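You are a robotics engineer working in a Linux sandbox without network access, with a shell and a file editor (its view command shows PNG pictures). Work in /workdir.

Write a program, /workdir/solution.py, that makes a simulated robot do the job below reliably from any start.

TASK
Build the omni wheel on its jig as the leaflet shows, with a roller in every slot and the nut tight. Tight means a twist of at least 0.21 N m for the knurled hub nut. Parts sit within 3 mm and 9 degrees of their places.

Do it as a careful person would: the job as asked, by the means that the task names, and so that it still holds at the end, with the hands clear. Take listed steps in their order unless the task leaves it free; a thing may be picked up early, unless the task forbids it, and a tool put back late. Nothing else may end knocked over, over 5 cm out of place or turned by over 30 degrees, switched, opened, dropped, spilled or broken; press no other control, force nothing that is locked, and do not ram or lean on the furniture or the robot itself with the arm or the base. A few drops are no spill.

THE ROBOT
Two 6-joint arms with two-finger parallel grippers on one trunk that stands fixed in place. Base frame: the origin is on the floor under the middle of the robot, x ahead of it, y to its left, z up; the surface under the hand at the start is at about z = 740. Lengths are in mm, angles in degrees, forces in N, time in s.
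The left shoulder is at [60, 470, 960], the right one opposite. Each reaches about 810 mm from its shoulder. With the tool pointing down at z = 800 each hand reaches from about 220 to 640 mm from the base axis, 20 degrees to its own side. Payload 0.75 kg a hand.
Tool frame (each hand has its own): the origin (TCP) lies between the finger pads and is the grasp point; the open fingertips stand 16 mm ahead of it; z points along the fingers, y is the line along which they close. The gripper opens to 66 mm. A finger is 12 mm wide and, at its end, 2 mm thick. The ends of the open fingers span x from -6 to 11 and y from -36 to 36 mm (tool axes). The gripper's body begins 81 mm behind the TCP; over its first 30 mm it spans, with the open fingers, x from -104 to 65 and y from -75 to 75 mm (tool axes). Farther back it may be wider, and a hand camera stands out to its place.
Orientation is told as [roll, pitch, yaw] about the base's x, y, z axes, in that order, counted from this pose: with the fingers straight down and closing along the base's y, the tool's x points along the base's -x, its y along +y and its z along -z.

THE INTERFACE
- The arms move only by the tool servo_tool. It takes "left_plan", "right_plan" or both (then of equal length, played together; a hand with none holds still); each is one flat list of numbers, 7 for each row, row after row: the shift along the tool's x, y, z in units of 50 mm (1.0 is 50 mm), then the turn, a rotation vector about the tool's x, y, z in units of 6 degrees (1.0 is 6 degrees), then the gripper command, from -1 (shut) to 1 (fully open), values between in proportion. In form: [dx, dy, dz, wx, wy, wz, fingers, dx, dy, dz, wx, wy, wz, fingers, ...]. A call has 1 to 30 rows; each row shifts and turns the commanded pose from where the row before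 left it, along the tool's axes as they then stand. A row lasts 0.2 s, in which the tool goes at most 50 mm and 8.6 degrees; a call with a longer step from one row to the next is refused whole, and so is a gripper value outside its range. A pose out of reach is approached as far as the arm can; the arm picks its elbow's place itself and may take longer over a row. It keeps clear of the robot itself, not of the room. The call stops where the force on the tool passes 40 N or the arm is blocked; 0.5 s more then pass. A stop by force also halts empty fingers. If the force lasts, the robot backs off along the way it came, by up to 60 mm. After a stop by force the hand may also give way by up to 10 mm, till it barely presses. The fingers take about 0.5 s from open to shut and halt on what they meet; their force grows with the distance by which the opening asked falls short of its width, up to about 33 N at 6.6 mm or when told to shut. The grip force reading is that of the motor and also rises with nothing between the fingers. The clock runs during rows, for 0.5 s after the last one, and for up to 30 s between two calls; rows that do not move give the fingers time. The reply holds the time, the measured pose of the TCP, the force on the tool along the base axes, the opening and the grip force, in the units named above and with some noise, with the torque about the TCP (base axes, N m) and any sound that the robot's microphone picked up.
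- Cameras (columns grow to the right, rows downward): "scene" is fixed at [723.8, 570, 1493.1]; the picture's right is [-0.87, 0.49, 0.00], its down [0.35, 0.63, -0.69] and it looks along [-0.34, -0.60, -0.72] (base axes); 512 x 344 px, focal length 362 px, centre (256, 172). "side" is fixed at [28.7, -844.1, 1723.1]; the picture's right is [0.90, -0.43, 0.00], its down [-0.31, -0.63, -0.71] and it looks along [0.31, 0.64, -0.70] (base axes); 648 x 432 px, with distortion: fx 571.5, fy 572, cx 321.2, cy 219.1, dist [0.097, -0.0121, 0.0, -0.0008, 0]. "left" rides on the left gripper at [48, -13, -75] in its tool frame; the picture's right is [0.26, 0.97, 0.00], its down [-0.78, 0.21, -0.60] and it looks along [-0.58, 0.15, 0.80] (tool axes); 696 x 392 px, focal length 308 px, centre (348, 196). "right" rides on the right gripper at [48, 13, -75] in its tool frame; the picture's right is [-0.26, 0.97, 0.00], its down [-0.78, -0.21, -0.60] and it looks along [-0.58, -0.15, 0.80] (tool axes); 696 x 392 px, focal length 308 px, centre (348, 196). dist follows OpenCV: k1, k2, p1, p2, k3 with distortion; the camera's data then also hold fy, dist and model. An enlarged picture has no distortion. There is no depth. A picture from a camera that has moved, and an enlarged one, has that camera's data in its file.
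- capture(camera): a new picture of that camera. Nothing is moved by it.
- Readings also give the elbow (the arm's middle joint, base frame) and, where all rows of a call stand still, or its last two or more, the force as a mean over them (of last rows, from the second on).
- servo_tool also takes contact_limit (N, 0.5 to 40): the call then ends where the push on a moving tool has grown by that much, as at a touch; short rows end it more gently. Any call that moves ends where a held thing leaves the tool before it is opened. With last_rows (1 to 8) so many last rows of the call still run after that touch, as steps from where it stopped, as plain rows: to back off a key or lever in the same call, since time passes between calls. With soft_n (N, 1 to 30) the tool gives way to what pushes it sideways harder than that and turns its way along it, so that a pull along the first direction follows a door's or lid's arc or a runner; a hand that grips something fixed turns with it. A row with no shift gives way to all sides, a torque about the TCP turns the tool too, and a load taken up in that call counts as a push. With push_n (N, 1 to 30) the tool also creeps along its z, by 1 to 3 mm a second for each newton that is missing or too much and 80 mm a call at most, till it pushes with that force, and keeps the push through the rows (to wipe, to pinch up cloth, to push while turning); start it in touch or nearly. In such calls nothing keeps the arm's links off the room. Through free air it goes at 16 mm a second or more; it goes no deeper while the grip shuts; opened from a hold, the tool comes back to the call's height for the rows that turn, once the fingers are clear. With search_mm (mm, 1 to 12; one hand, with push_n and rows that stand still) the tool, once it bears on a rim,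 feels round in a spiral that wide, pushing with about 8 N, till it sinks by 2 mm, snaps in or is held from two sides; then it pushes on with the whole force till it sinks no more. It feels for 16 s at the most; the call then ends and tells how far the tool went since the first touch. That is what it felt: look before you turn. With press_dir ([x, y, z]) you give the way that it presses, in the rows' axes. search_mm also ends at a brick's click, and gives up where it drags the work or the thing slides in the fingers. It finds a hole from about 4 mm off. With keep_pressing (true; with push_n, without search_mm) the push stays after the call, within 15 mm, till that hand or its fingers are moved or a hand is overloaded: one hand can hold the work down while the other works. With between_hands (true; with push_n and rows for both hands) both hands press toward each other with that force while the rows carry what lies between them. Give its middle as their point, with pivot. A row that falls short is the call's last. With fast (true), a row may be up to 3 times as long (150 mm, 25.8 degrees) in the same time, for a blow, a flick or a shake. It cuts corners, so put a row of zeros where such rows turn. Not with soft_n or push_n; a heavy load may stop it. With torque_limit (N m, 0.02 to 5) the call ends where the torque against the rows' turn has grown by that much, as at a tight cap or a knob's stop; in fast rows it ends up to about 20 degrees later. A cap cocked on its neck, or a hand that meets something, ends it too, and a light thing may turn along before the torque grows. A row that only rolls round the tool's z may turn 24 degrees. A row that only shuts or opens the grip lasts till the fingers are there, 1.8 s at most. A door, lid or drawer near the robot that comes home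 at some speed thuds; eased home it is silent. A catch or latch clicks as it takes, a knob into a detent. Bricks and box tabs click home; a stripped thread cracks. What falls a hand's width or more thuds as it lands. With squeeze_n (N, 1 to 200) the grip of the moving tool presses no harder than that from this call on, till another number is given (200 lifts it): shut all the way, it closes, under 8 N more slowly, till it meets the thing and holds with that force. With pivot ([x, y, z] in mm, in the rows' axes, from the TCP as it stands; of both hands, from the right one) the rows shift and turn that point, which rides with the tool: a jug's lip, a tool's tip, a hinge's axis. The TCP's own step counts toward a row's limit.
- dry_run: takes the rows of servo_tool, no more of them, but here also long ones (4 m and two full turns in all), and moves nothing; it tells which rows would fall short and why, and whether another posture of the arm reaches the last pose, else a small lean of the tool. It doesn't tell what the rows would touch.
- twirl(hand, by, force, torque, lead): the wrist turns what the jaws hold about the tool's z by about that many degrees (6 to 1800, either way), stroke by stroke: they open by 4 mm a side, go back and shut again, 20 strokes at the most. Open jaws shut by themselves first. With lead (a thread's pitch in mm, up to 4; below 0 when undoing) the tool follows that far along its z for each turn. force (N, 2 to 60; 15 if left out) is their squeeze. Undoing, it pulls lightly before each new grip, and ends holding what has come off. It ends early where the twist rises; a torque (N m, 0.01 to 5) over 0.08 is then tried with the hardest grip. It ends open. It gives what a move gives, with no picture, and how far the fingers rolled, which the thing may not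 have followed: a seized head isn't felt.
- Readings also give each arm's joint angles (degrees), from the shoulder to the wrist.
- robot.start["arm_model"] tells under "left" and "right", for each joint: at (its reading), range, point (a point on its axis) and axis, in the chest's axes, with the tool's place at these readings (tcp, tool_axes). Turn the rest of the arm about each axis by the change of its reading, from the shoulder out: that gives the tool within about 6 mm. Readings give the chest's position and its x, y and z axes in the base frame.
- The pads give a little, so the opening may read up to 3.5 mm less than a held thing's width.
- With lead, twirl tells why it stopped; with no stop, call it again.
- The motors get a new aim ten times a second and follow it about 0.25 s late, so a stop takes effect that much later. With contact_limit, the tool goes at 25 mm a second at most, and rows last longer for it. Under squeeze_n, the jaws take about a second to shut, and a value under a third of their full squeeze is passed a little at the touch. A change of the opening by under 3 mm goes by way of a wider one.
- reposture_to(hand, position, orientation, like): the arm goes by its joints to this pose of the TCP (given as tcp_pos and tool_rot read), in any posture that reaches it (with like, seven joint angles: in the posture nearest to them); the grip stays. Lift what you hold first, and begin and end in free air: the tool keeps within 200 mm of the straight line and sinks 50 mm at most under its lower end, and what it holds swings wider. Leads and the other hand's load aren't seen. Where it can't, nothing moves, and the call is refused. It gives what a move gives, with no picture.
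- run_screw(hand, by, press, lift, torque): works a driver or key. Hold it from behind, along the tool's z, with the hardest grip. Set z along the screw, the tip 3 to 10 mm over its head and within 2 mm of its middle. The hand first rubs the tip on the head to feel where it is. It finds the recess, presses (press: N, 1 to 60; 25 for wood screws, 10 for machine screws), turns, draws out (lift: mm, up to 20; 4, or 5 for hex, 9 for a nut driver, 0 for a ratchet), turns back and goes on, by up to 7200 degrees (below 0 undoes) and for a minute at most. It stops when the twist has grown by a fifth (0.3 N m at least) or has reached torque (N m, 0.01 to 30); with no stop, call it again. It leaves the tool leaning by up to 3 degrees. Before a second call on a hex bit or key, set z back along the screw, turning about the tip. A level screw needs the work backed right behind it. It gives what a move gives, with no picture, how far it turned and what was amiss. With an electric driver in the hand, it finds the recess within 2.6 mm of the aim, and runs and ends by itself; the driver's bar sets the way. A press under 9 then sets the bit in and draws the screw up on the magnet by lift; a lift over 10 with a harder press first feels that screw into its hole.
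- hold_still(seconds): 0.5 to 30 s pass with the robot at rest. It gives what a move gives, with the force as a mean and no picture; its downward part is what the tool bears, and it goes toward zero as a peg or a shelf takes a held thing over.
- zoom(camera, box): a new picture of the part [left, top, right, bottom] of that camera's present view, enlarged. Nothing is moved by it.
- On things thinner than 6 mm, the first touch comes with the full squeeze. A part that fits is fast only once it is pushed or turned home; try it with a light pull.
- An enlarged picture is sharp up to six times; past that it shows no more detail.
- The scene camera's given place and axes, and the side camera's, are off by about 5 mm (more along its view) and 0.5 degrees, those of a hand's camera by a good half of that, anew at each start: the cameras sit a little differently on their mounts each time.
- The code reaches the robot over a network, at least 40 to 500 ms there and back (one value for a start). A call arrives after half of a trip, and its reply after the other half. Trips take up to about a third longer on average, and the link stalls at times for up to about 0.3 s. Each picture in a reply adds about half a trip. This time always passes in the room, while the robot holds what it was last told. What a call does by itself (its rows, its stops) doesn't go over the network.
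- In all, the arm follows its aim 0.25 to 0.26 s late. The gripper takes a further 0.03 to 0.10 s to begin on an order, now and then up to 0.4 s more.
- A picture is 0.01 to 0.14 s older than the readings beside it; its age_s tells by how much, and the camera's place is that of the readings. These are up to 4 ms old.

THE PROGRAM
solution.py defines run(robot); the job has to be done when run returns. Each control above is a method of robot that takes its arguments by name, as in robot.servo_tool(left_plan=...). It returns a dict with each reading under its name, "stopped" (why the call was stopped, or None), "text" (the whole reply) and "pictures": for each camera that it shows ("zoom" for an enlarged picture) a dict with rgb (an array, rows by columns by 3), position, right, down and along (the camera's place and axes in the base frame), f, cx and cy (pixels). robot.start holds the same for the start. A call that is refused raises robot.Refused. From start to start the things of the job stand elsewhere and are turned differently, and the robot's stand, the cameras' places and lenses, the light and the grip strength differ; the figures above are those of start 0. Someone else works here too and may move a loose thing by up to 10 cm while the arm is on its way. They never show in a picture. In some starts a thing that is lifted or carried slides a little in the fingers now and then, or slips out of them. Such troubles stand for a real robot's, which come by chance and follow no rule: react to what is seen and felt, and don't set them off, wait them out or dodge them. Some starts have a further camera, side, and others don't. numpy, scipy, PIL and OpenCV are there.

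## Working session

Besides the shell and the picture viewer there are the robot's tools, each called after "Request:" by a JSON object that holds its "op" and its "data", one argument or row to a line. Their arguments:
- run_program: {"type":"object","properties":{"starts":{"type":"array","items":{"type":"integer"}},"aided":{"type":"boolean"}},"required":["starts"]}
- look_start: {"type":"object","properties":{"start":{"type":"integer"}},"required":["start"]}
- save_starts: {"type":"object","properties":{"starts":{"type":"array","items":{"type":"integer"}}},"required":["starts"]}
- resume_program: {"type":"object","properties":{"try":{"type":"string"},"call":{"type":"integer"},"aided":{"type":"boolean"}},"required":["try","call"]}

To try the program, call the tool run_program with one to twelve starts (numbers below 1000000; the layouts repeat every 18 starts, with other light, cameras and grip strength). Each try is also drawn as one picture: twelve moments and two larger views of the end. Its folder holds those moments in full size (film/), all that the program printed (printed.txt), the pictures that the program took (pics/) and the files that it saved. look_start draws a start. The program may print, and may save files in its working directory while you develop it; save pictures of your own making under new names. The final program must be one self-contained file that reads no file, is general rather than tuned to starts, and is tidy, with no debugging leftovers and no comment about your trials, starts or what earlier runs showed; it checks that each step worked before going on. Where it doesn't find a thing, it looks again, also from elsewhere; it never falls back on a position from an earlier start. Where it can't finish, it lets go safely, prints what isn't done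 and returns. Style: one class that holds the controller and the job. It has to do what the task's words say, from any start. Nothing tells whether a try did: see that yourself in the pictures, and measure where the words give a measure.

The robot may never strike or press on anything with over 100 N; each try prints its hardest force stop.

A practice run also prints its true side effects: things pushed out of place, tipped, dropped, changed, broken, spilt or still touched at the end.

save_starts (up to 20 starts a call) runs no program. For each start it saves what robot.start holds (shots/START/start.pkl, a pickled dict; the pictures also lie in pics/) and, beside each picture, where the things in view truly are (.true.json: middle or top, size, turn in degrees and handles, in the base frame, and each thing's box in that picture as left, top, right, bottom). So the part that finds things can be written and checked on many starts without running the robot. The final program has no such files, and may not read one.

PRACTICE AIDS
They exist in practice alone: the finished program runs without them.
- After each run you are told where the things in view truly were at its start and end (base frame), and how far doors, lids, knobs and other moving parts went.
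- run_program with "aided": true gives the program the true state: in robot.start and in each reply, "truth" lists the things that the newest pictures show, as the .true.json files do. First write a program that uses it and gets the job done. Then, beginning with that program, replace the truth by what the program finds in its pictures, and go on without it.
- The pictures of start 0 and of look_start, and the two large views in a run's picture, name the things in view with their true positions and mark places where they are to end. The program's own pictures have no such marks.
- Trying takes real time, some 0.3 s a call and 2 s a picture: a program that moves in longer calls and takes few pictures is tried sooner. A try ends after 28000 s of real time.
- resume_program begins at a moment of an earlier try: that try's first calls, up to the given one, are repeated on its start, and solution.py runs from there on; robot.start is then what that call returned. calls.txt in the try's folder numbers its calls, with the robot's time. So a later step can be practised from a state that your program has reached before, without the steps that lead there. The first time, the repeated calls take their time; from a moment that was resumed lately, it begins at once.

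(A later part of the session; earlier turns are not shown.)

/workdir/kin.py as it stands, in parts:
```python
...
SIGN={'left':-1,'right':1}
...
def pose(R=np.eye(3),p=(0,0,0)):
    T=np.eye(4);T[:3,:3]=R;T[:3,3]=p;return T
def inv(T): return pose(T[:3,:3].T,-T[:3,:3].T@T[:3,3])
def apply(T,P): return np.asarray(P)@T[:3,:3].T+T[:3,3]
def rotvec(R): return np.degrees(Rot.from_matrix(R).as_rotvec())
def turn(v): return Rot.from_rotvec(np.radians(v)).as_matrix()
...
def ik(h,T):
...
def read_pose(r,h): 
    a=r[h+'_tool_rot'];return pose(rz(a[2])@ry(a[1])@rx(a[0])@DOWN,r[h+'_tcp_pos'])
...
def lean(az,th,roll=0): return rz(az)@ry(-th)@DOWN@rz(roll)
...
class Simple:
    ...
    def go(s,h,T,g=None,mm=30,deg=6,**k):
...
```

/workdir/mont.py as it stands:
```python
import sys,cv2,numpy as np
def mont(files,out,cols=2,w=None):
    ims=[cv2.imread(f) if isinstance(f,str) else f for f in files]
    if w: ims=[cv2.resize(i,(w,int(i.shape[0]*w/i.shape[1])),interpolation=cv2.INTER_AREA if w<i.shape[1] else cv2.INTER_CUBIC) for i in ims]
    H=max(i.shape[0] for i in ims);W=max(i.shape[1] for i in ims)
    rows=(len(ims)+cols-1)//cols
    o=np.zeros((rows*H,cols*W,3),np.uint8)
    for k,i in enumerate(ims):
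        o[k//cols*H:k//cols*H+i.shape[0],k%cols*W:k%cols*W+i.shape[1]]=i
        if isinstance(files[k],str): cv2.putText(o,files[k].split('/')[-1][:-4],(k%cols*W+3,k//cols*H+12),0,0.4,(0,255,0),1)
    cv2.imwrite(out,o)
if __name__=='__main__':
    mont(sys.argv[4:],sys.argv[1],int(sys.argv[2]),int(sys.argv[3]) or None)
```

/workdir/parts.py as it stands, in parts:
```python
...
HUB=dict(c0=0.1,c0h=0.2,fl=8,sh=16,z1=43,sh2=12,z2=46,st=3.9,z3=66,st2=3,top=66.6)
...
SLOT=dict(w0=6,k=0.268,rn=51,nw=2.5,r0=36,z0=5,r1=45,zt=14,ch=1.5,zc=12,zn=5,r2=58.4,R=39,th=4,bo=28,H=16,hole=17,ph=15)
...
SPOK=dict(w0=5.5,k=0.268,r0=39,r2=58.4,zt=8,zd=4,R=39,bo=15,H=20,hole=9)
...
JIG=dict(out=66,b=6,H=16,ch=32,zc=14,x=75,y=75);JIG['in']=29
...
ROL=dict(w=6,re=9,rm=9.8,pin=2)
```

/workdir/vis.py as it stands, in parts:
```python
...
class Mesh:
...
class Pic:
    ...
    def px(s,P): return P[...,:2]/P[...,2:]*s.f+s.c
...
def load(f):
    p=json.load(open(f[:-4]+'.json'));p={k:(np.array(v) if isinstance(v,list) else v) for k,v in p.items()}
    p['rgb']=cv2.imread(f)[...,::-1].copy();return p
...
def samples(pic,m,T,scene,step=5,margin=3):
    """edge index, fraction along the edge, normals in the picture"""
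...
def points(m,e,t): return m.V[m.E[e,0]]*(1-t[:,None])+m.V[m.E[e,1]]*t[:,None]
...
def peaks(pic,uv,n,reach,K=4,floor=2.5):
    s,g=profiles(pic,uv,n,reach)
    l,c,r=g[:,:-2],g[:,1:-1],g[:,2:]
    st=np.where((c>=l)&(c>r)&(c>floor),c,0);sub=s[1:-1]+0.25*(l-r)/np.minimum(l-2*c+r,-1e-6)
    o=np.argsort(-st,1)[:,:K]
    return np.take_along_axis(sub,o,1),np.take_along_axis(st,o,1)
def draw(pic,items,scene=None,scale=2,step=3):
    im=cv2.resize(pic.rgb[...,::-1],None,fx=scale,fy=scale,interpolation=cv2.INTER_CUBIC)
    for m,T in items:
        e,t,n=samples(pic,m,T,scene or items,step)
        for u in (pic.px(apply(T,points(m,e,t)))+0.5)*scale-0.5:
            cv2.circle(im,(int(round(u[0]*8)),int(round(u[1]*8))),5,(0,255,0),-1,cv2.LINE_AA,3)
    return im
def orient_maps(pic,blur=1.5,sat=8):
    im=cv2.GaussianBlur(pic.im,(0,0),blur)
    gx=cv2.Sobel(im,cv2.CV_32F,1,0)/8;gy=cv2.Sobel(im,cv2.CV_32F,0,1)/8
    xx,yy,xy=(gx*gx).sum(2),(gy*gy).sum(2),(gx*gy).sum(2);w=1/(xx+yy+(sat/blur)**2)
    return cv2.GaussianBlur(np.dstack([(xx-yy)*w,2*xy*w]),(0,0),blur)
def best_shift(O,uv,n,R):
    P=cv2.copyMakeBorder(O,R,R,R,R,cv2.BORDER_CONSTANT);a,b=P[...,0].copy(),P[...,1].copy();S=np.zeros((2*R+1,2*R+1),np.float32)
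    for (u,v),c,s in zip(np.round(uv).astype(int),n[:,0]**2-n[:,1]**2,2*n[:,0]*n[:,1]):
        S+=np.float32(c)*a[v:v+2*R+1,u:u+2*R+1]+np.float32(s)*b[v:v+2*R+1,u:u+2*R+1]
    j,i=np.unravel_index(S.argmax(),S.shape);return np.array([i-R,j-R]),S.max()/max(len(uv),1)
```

View /workdir/v/a.png

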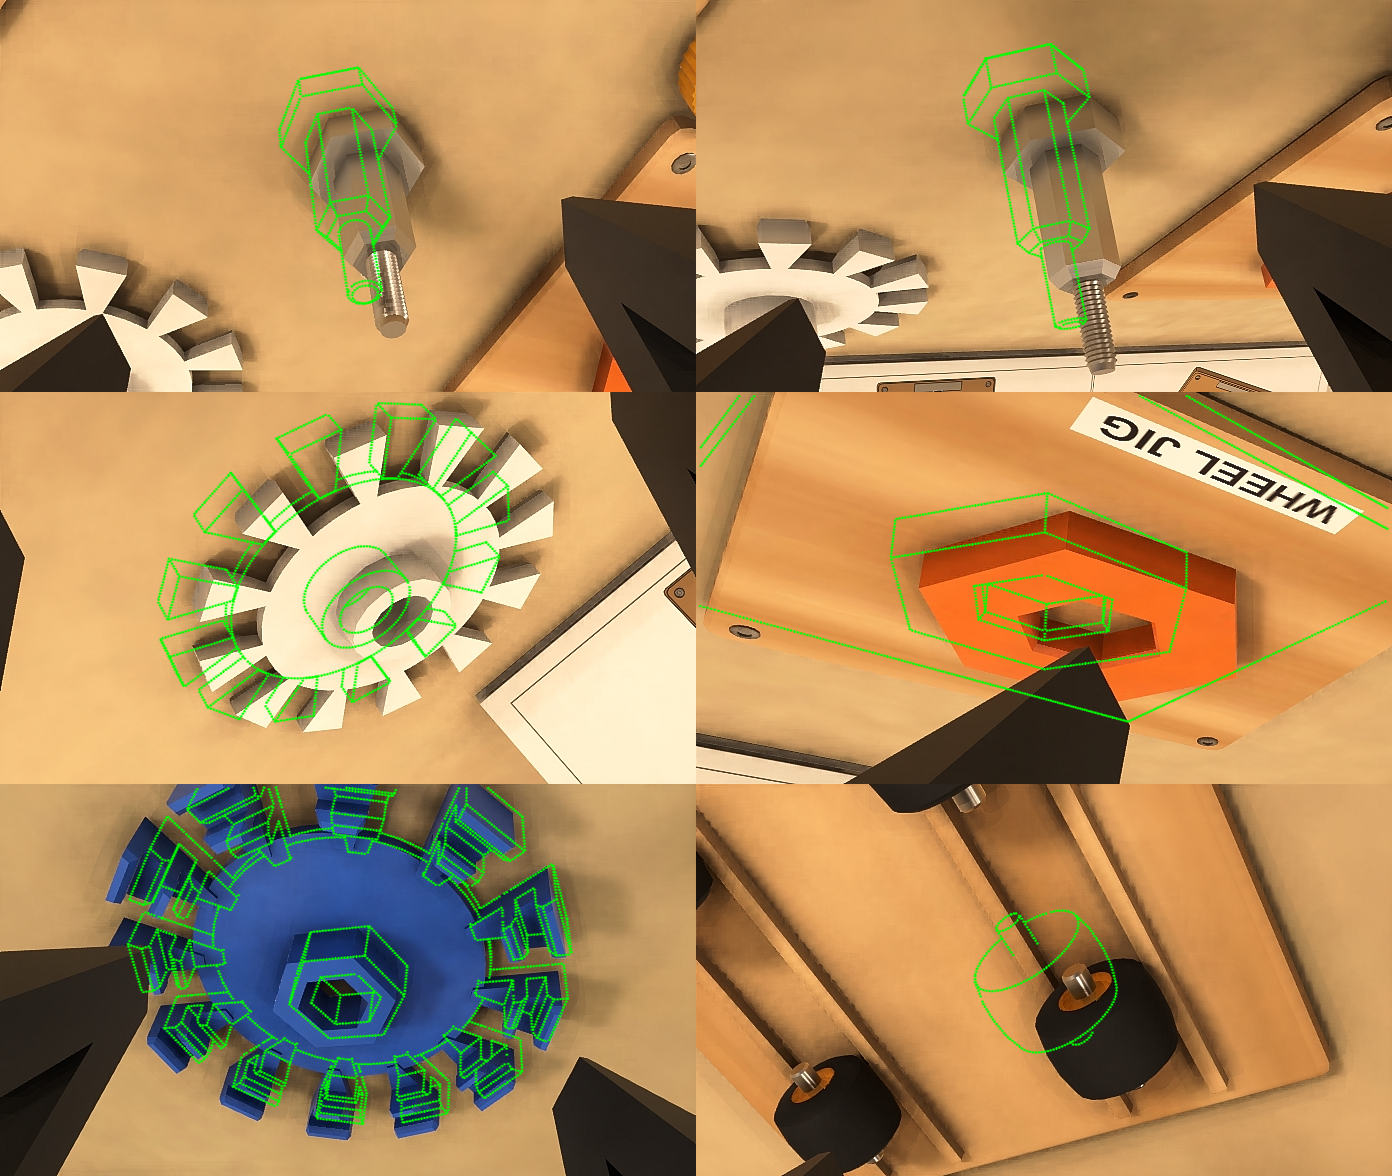

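```bash
cd /workdir; cat > shapefit.py <<'E'
from parts import *
from mont import mont
np.set_printoptions(precision=2,suppress=True,linewidth=170)
def at(x,y,yaw,z=740): return pose(rz(yaw),[x,y,z])
def bump(T,d): return T@pose(turn(d[3:]),d[:3])
def darkmask(pic):
    r=cv2.GaussianBlur(pic.rgb,(0,0),1).astype(int)
    m=((r.max(2)<85)&(r[...,2]<=r[...,0]+3)&(r[...,0]-r[...,2]<40)).astype(np.uint8)
    m=cv2.morphologyEx(m,cv2.MORPH_OPEN,np.ones((9,9)))
    n,l,st,c=cv2.connectedComponentsWithStats(m);o=np.zeros_like(m)
    for i in range(1,n):
        x,y,w,h,a=st[i]
        if a>1500 and (x==0 or x+w==pic.w or y+h==pic.h): o[l==i]=1
    return cv2.dilate(o,np.ones((11,11)))
def coarse(pic,m,T,yaws=(0,),R=90):
    O=orient_maps(pic,2.0);best=None
    for y in yaws:
      for sc in (0.96,1,1.04):
        U=T@pose(rz(y));U[:3,3]*=sc
        e,t,n=samples(pic,m,U,[(m,U)],8,-0.4)
        sh,s=best_shift(O,pic.px(apply(U,points(m,e,t))),n,R)
        if best is None or s>best[0]:
            U[:2,3]+=sh*U[2,3]/pic.f;best=(s,U,y)
    return best[1]
def shapefit(build,P,free,views,sched=(8,6,5,4,3,3,2,2,1.5,1.5,1,1,0.7,0.7,0.7),mask=True,fixrot=1e-2):
    P=dict(P);Ts=[T for _,T in views];pics=[p for p,_ in views]
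    masks=[darkmask(p) if mask else np.zeros((p.h,p.w)) for p in pics]
    for it,sg in enumerate(sched):
        m=Mesh(build(P));dV=[(Mesh(build({**P,k:P[k]+1e-3})).V-m.V)/1e-3 for k in free]
        nf=len(free);n=nf+6*len(Ts);H=np.eye(n)*1e-1;H[:nf,:nf]=np.eye(nf)*(1e4 if it<2 else 0.3);b=np.zeros(n);res=[]
        for v,(pic,T) in enumerate(zip(pics,Ts)):
            e,t,nr=samples(pic,m,T,[(m,T)],3);X=points(m,e,t);uv=pic.px(apply(T,X))
            off,st=peaks(pic,uv,nr,int(3*sg+2))
            w=np.minimum(st,25)*np.exp(-off**2/2/(1.5*sg)**2);k=w.argmax(1);i=np.arange(len(k));r=off[i,k]
            W=w[i,k]/(w.sum(1)+3)/(1+(r/sg)**2)/sg**2*(masks[v][uv[:,1].astype(int),uv[:,0].astype(int)]==0)
            J=np.zeros((len(r),n))
            for j in range(nf):
                D=dV[j][m.E[e,0]]*(1-t[:,None])+dV[j][m.E[e,1]]*t[:,None]
                J[:,j]=((pic.px(apply(T,X+D*1e-3))-uv)*nr).sum(1)/1e-3
            for j in range(6): J[:,nf+6*v+j]=((pic.px(apply(bump(T,np.eye(6)[j]*1e-3),X))-uv)*nr).sum(1)/1e-3
            H+=J.T@(J*W[:,None]);b+=J.T@(W*r);res.append(np.mean((np.abs(r)<1)&(st[i,k]>0)))
        d=np.linalg.solve(H,b)
        for j,k in enumerate(free): P[k]+=d[j]
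        Ts=[bump(T,d[nf+6*v:nf+6*v+6]) for v,T in enumerate(Ts)]
    sd=np.sqrt(np.diag(np.linalg.inv(H)))
    print({k:round(float(v),3) for k,v in P.items()},'\n sd',sd[:nf],'\n inl',np.array(res))
    return P,Ts
def run(build,P,free,files,Tw,yaws=(0,),out='v/a.png',scale=1,**k):
    m=Mesh(build(P));views=[]
    for f in files:
        pic=Pic(load(f));views.append((pic,coarse(pic,m,inv(pic.T)@Tw,yaws)))
    P,Ts=shapefit(build,P,free,views,**k);m=Mesh(build(P))
    for (pic,_),T in zip(views,Ts):
        W=pic.T@T;print('  seen at',W[:3,3]-Tw[:3,3],rotvec(W[:3,:3]@Tw[:3,:3].T))
    mont([draw(p,[(m,T)],scale=scale,step=5) for (p,_),T in zip(views,Ts)],out,2 if scale==1 else 1)
    return P,Ts
d='runs/004_start0/pics/';d2='runs/002_start0/pics/'
z=lambda *a:[d+'%03d_zoom.png'%i for i in a]
E
cat > t2.py <<'E'
from shapefit import *
run(slotted,SLOT,[k for k in SLOT if k not in('r2','k')],z(34,35,39,40)+[d2+'007_zoom.png'],at(632,239,-87),out='v/a.png',sched=(8,6,5,4,4,4,4,3,3,3,2,2,2,1.5,1.5,1,1,0.7,0.7,0.7))
run(spoked,SPOK,[k for k in SPOK if k not in('r2',)],z(10,13)+[d2+'010_zoom.png'],at(648,-215,-104),out='v/b.png')
run(hub,HUB,[k for k in HUB if k not in('c0','c0h')],z(3,6)+[d2+'010_zoom.png'],at(530,-151,-61),out='v/c.png')
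run(socket,JIG,['H','ch','zc','in'],z(17,20)+[d2+'009_zoom.png'],at(574,6,-100),out='v/d.png')
run(roller,ROL,list(ROL),z(24,27),at(445,-241,-116,756),out='v/e.png',mask=False)
E
time python3 t2.py; python3 mont.py v/f.png 1 0 v/c.png v/d.png
```

```text
{'w0': 5.501, 'k': 0.268, 'rn': 52.272, 'nw': 2.971, 'r0': 36.638, 'z0': 4.895, 'r1': 46.024, 'zt': 15.77, 'ch': 1.377, 'zc': 13.775, 'zn': 0.083, 'r2': 58.4, 'R': 39.616, 'th': 3.923, 'bo': 28.923, 'H': 15.792, 'hole': 16.586, 'ph': 15.015} 
 sd [0.   0.01 0.   0.01 0.01 0.01 0.02 0.01 0.02 0.03 0.01 0.01 0.01 0.01 0.01 0.03] 
 inl [0.77 0.76 0.81 0.77 0.83]
  seen at [-3.5  -2.12  6.68] [-0.35 -1.7  -0.04]
  seen at [-3.55 -2.1   6.68] [-0.33 -1.68 -0.05]
  seen at [-0.81  1.73  7.37] [-0.27 -1.67 -0.04]
  seen at [-0.84  1.73  7.42] [-0.26 -1.66 -0.01]
  seen at [ -2.76 -13.21  10.98] [-1.26 -1.32  0.15]
{'w0': 5.338, 'k': 0.265, 'r0': 39.376, 'r2': 58.4, 'zt': 7.537, 'zd': 3.604, 'R': 39.61, 'bo': 15.893, 'H': 19.404, 'hole': 9.794} 
 sd [0.01 0.   0.04 0.03 0.04 0.02 0.02 0.03 0.03] 
 inl [0.78 0.83 0.85]
  seen at [-3.32  9.5  13.51] [ 2.45 -1.23 -0.37]
  seen at [ 1.9   6.86 12.11] [ 1.87 -1.88 -1.09]
  seen at [ 6.69 12.51 14.59] [ 1.8  -1.92 -1.15]
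{'c0': 0.1, 'c0h': 0.2, 'fl': 9.289, 'sh': 16.013, 'z1': 40.499, 'sh2': 10.335, 'z2': 45.433, 'st': 3.777, 'z3': 64.476, 'st2': 3.741, 'top': 65.269} 
 sd [0.05 0.03 0.11 0.09 0.12 0.02 1.76 0.05 0.15] 
 inl [0.85 0.88 0.85]
  seen at [4.51 9.31 7.56] [ 2.05 -2.02 -0.92]
  seen at [ 0.72  8.14 12.96] [ 2.32 -1.96 -0.53]
  seen at [11.96 13.53  8.98] [ 1.91 -1.92 -1.06]
{'out': 66.0, 'b': 6.0, 'H': 14.953, 'ch': 29.972, 'zc': 13.238, 'x': 75.0, 'y': 75.0, 'in': 27.74} 
 sd [0.02 0.04 0.03 0.05] 
 inl [0.88 1.   0.81]
  seen at [-23.75   4.03  17.49] [ 2.58 -0.74 10.04]
  seen at [-35.35   1.06   4.59] [ 1.18  1.87 11.06]
  seen at [-20.38 -14.29  28.88] [-1.34 -1.16  9.86]
{'w': 6.153, 're': 9.395, 'rm': 10.026, 'pin': 2.01} 
 sd [0.02 0.03 0.03 0.02] 
 inl [0.86 0.86]
  seen at [-0.52 11.58  1.53] [ 2.3  -0.05  0.01]
  seen at [ 0.37 -1.64  1.43] [-2.56 -4.66 -1.43]
real	0m18.866s
user	0m29.133s
sys	0m1.927s
```

View /workdir/v/a.png

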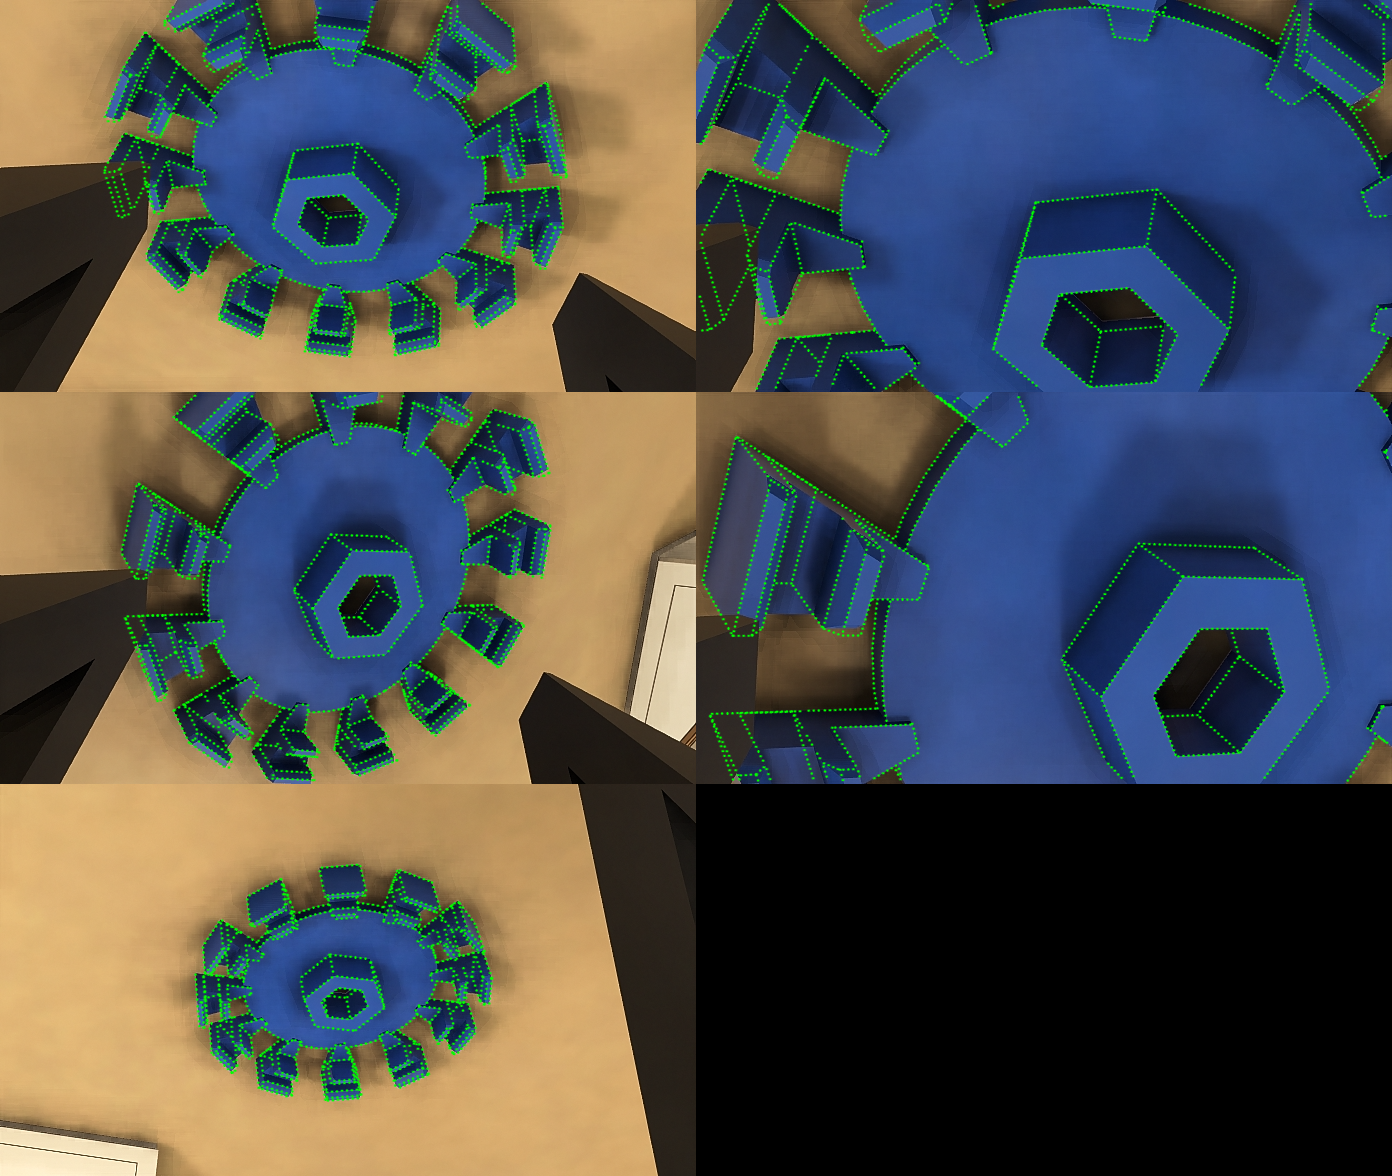

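View /workdir/v/f.png

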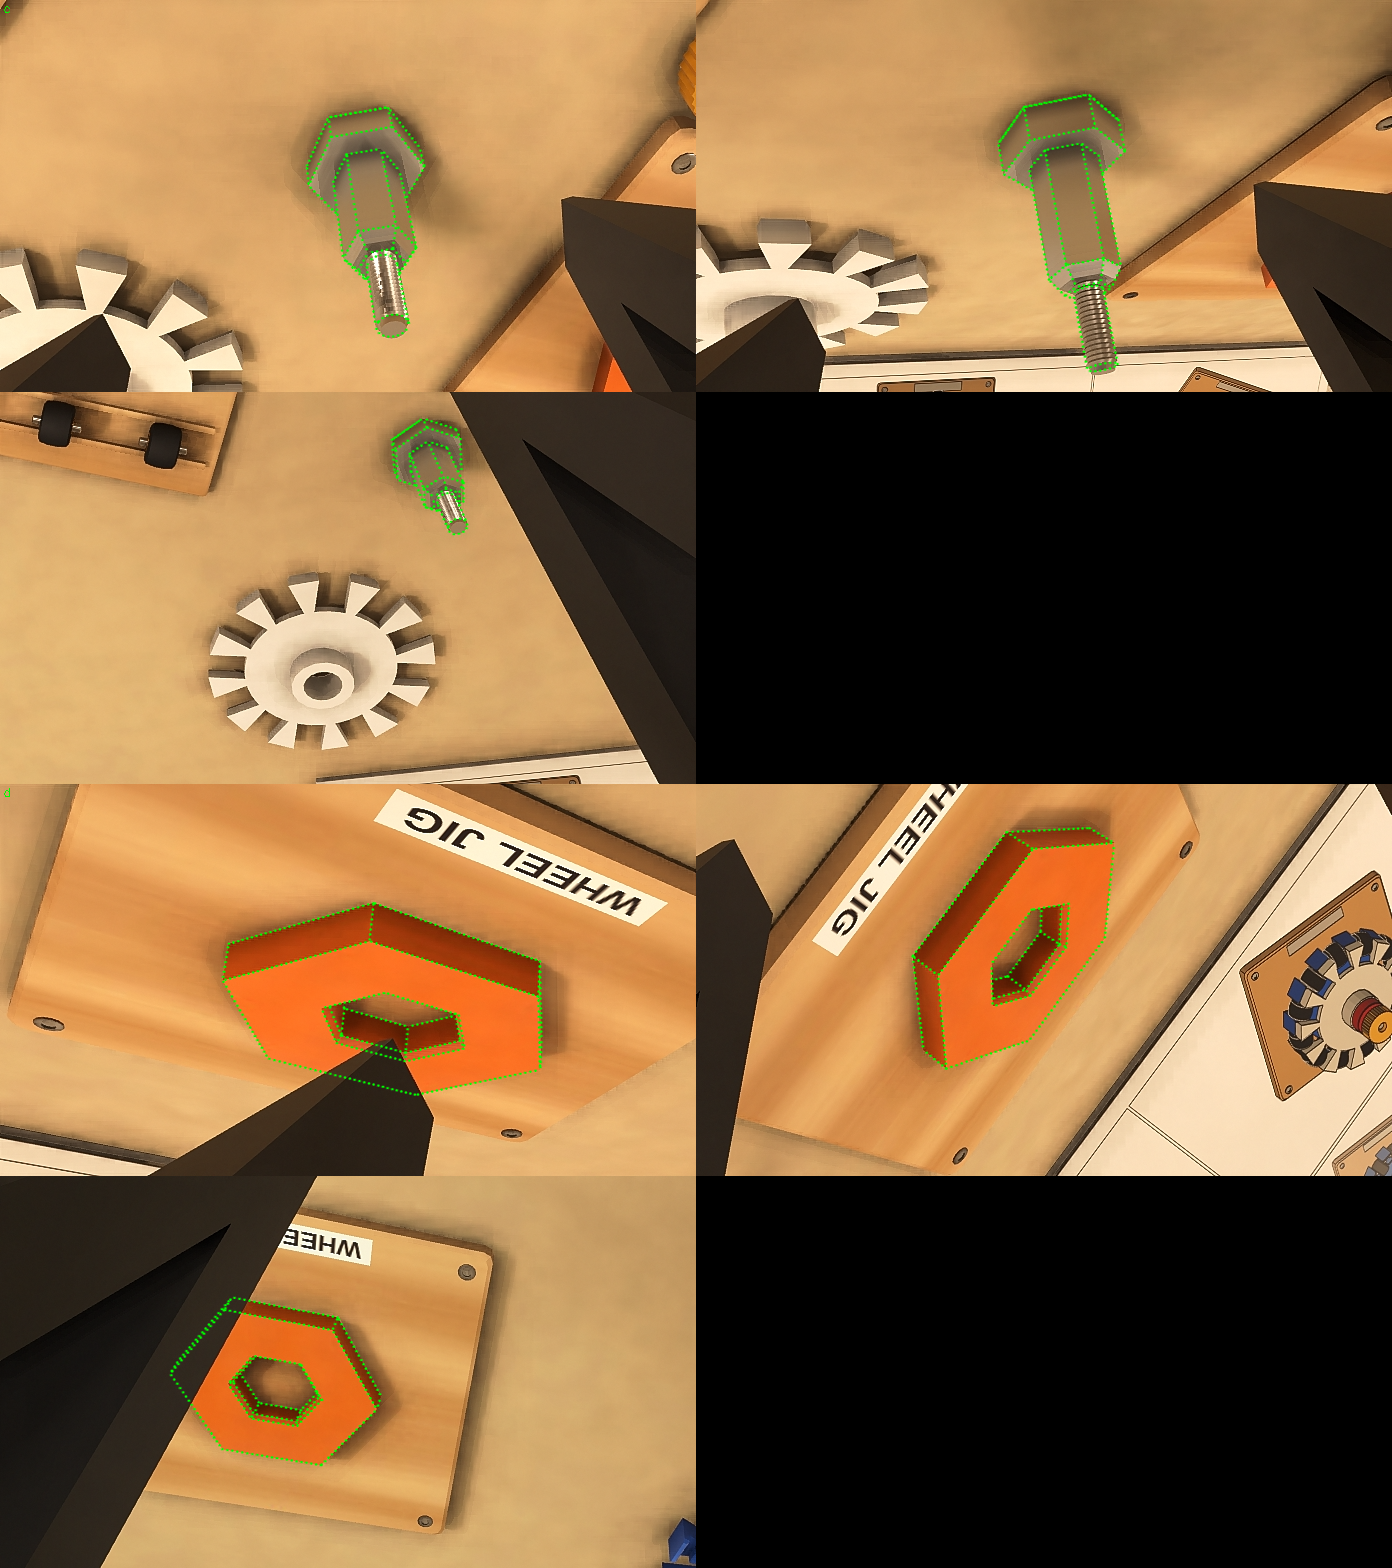

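```bash
cd /workdir; cat > solution.py <<'E'
import sys;sys.path.insert(0,'/workdir')
from kin import *
import time
def run(robot):
    s=Simple(robot)
    for h in SIGN:
        for g in (1,0.3,-0.4,-1):
            r=s.go(h,s.cmd[h],g);r=s.go(h,s.cmd[h],g)
            print(h,g,r[h+'_width'],r[h+'_grip_force'])
            robot.zoom(camera=h,box=[0,0,696,392])
        s.go(h,s.cmd[h],1)
    def zoom(h,P,size,off=(0,0,0)):
        T=read_pose(s.r,h)@s.mount[h]
        c=apply(inv(T),np.array(P)+off);u=c[0]/c[2]*308+348;v=c[1]/c[2]*308+196;w=size/c[2]*308/2
        robot.zoom(camera=h,box=[int(max(0,u-w*1.77)),int(max(0,v-w)),int(min(696,u+w*1.77)),int(min(392,v+w))])
    def look(h,P,az,th,roll,dist,px=(360,90)):
        R=lean(az,th,roll);M=s.mount[h]
        d=np.array([(px[0]-348)/308,(px[1]-196)/308,1]);d=d/np.linalg.norm(d)*dist
        if h=='left': d[0]=-d[0]
        T=pose(R,np.array(P)-R@apply(M,d))
        q=ik(h,T)
        print(h,T[:3,3].round(),None if q is None else q.round())
        s.go(h,T)
    o=(-3,-2,7)
    look('left',[632,239,748],-22,30,0,175)
    zoom('left',[632,239,748],110,o)
    for a in (68,-112,158): zoom('left',[632+52*np.cos(np.radians(a)),239+52*np.sin(np.radians(a)),750],40,o)
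    s.go('left',pose(lean(-10,20,0),[600,130,1000]))
    robot.capture(camera='left')
    s.go('left',pose(lean(-30,20,0),[600,110,1000]))
    robot.capture(camera='left')
    for b in ([200,100,500,270],[170,30,400,160],[350,30,580,160]): robot.zoom(camera='left',box=b)
    s.go('left',read_pose(robot.start,'left'))
    o=(2,9,8)
    look('right',[470,-80,745],45,10,0,150);robot.capture(camera='right');zoom('right',[470,-80,745],60,o)
    look('right',[470,-80,745],45,35,0,150);robot.capture(camera='right');zoom('right',[470,-80,745],60,o)
    look('right',[449,-297,750],24,0,0,200);zoom('right',[449,-297,750],160,o)
    look('right',[449,-297,750],-26,30,0,200);zoom('right',[449,-297,750],130,o);zoom('right',[424,-285,756],40,o)
    s.go('right',pose(lean(0,0,0),[400,-200,900]))
    robot.zoom(camera='scene',box=[150,60,300,180])
    robot.zoom(camera='side',box=[300,180,480,340])
    robot.zoom(camera='scene',box=[160,180,250,250])
    robot.zoom(camera='side',box=[320,180,430,260])
E
```

```text
(no output)
```

Request:
{"op": "run_program", "data": {
  "starts": [0],
  "aided": true
}}

```text
start 0: the program ran to its end; ended at 42 s after 55 calls; force stops 0; side effects: none; picture: runs/005_start0/film.png
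truly, at the start (base frame, mm): hexagon hub middle [530.0, -151.0, 773.0], turned -61.0 degrees; slotted plate middle [632.0, 239.0, 748.0], turned -87.0 degrees; spoked plate middle [648.0, -215.0, 750.0], turned -104.0 degrees; clamp collar middle [387.0, 38.0, 744.0], turned -128.0 degrees; rubber roller middle [393.0, 314.0, 756.0], turned -130.0 degrees; rubber roller middle [363.0, 277.0, 756.0], turned -130.0 degrees; rubber roller middle [332.0, 240.0, 756.0], turned -130.0 degrees; rubber roller middle [437.0, 278.0, 756.0], turned -130.0 degrees; rubber roller middle [406.0, 241.0, 756.0], turned -130.0 degrees; rubber roller middle [375.0, 204.0, 756.0], turned -130.0 degrees; rubber roller middle [445.0, -241.0, 756.0], turned -116.0 degrees; rubber roller middle [424.0, -285.0, 756.0], turned -116.0 degrees; rubber roller middle [403.0, -328.0, 756.0], turned -116.0 degrees; rubber roller middle [495.0, -266.0, 756.0], turned -116.0 degrees; rubber roller middle [474.0, -309.0, 756.0], turned -116.0 degrees; rubber roller middle [454.0, -352.0, 756.0], turned -116.0 degrees
truly, at the end (base frame, mm): hexagon hub middle [530.0, -151.0, 773.0], turned -61.0 degrees; slotted plate middle [552.0, 215.0, 748.0], turned -87.0 degrees; spoked plate middle [648.0, -215.0, 750.0], turned -104.0 degrees; clamp collar middle [387.0, 38.0, 744.0], turned -128.0 degrees; rubber roller middle [393.0, 314.0, 756.0], turned -130.0 degrees; rubber roller middle [363.0, 277.0, 756.0], turned -130.0 degrees; rubber roller middle [332.0, 240.0, 756.0], turned -130.0 degrees; rubber roller middle [437.0, 278.0, 756.0], turned -130.0 degrees; rubber roller middle [406.0, 241.0, 756.0], turned -130.0 degrees; rubber roller middle [375.0, 204.0, 756.0], turned -130.0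 degrees; rubber roller middle [445.0, -241.0, 756.0], turned -116.0 degrees; rubber roller middle [424.0, -285.0, 756.0], turned -116.0 degrees; rubber roller middle [403.0, -328.0, 756.0], turned -116.0 degrees; rubber roller middle [495.0, -266.0, 756.0], turned -116.0 degrees; rubber roller middle [474.0, -309.0, 756.0], turned -116.0 degrees; rubber roller middle [454.0, -352.0, 756.0], turned -116.0 degrees
left 1 65.9 0.0
left 0.3 43.0 0.0
left -0.4 20.2 0.0
left -1 0.0 25.5
right 1 66.0 0.1
right 0.3 42.7 0.0
right -0.4 19.9 0.1
right -1 0.0 25.8
left [587. 262. 825.] [-21.  35.  90.  -1.  25.   1.]
right [468. -91. 812.] [43. 44. 71.  0. 55. -2.]
right [ 449. -110.  802.] [ 42.  32. 105.  11.   9. -13.]
right [ 439. -306.  865.] [ 23.  20. 102.   0.  58.  -1.]
right [ 386. -271.  843.] [ 46.  15. 122. -45.  42. 105.]
```

```bash
cd /workdir; d=$(ls -d runs/* | tail -1); ls $d/pics | grep png | tr '\n' ' '; f=($(ls $d/pics/*.png | tail -n +5)); python3 mont.py v/a.png 2 0 ${f[@]:0:8}; python3 mont.py v/b.png 2 0 ${f[@]:8:8}; python3 mont.py v/c.png 2 0 ${f[@]:17:8}
```

```text
000_left.png 000_right.png 000_scene.png 000_side.png 003_zoom.png 006_zoom.png 010_zoom.png 013_zoom.png 017_zoom.png 021_zoom.png 024_zoom.png 028_zoom.png 031_zoom.png 032_zoom.png 033_zoom.png 034_zoom.png 037_left.png 039_left.png 040_zoom.png 041_zoom.png 042_zoom.png 046_right.png 047_zoom.png 049_right.png 050_zoom.png 053_zoom.png 055_zoom.png 056_zoom.png 059_zoom.png 060_zoom.png 061_zoom.png 062_zoom.png 
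```

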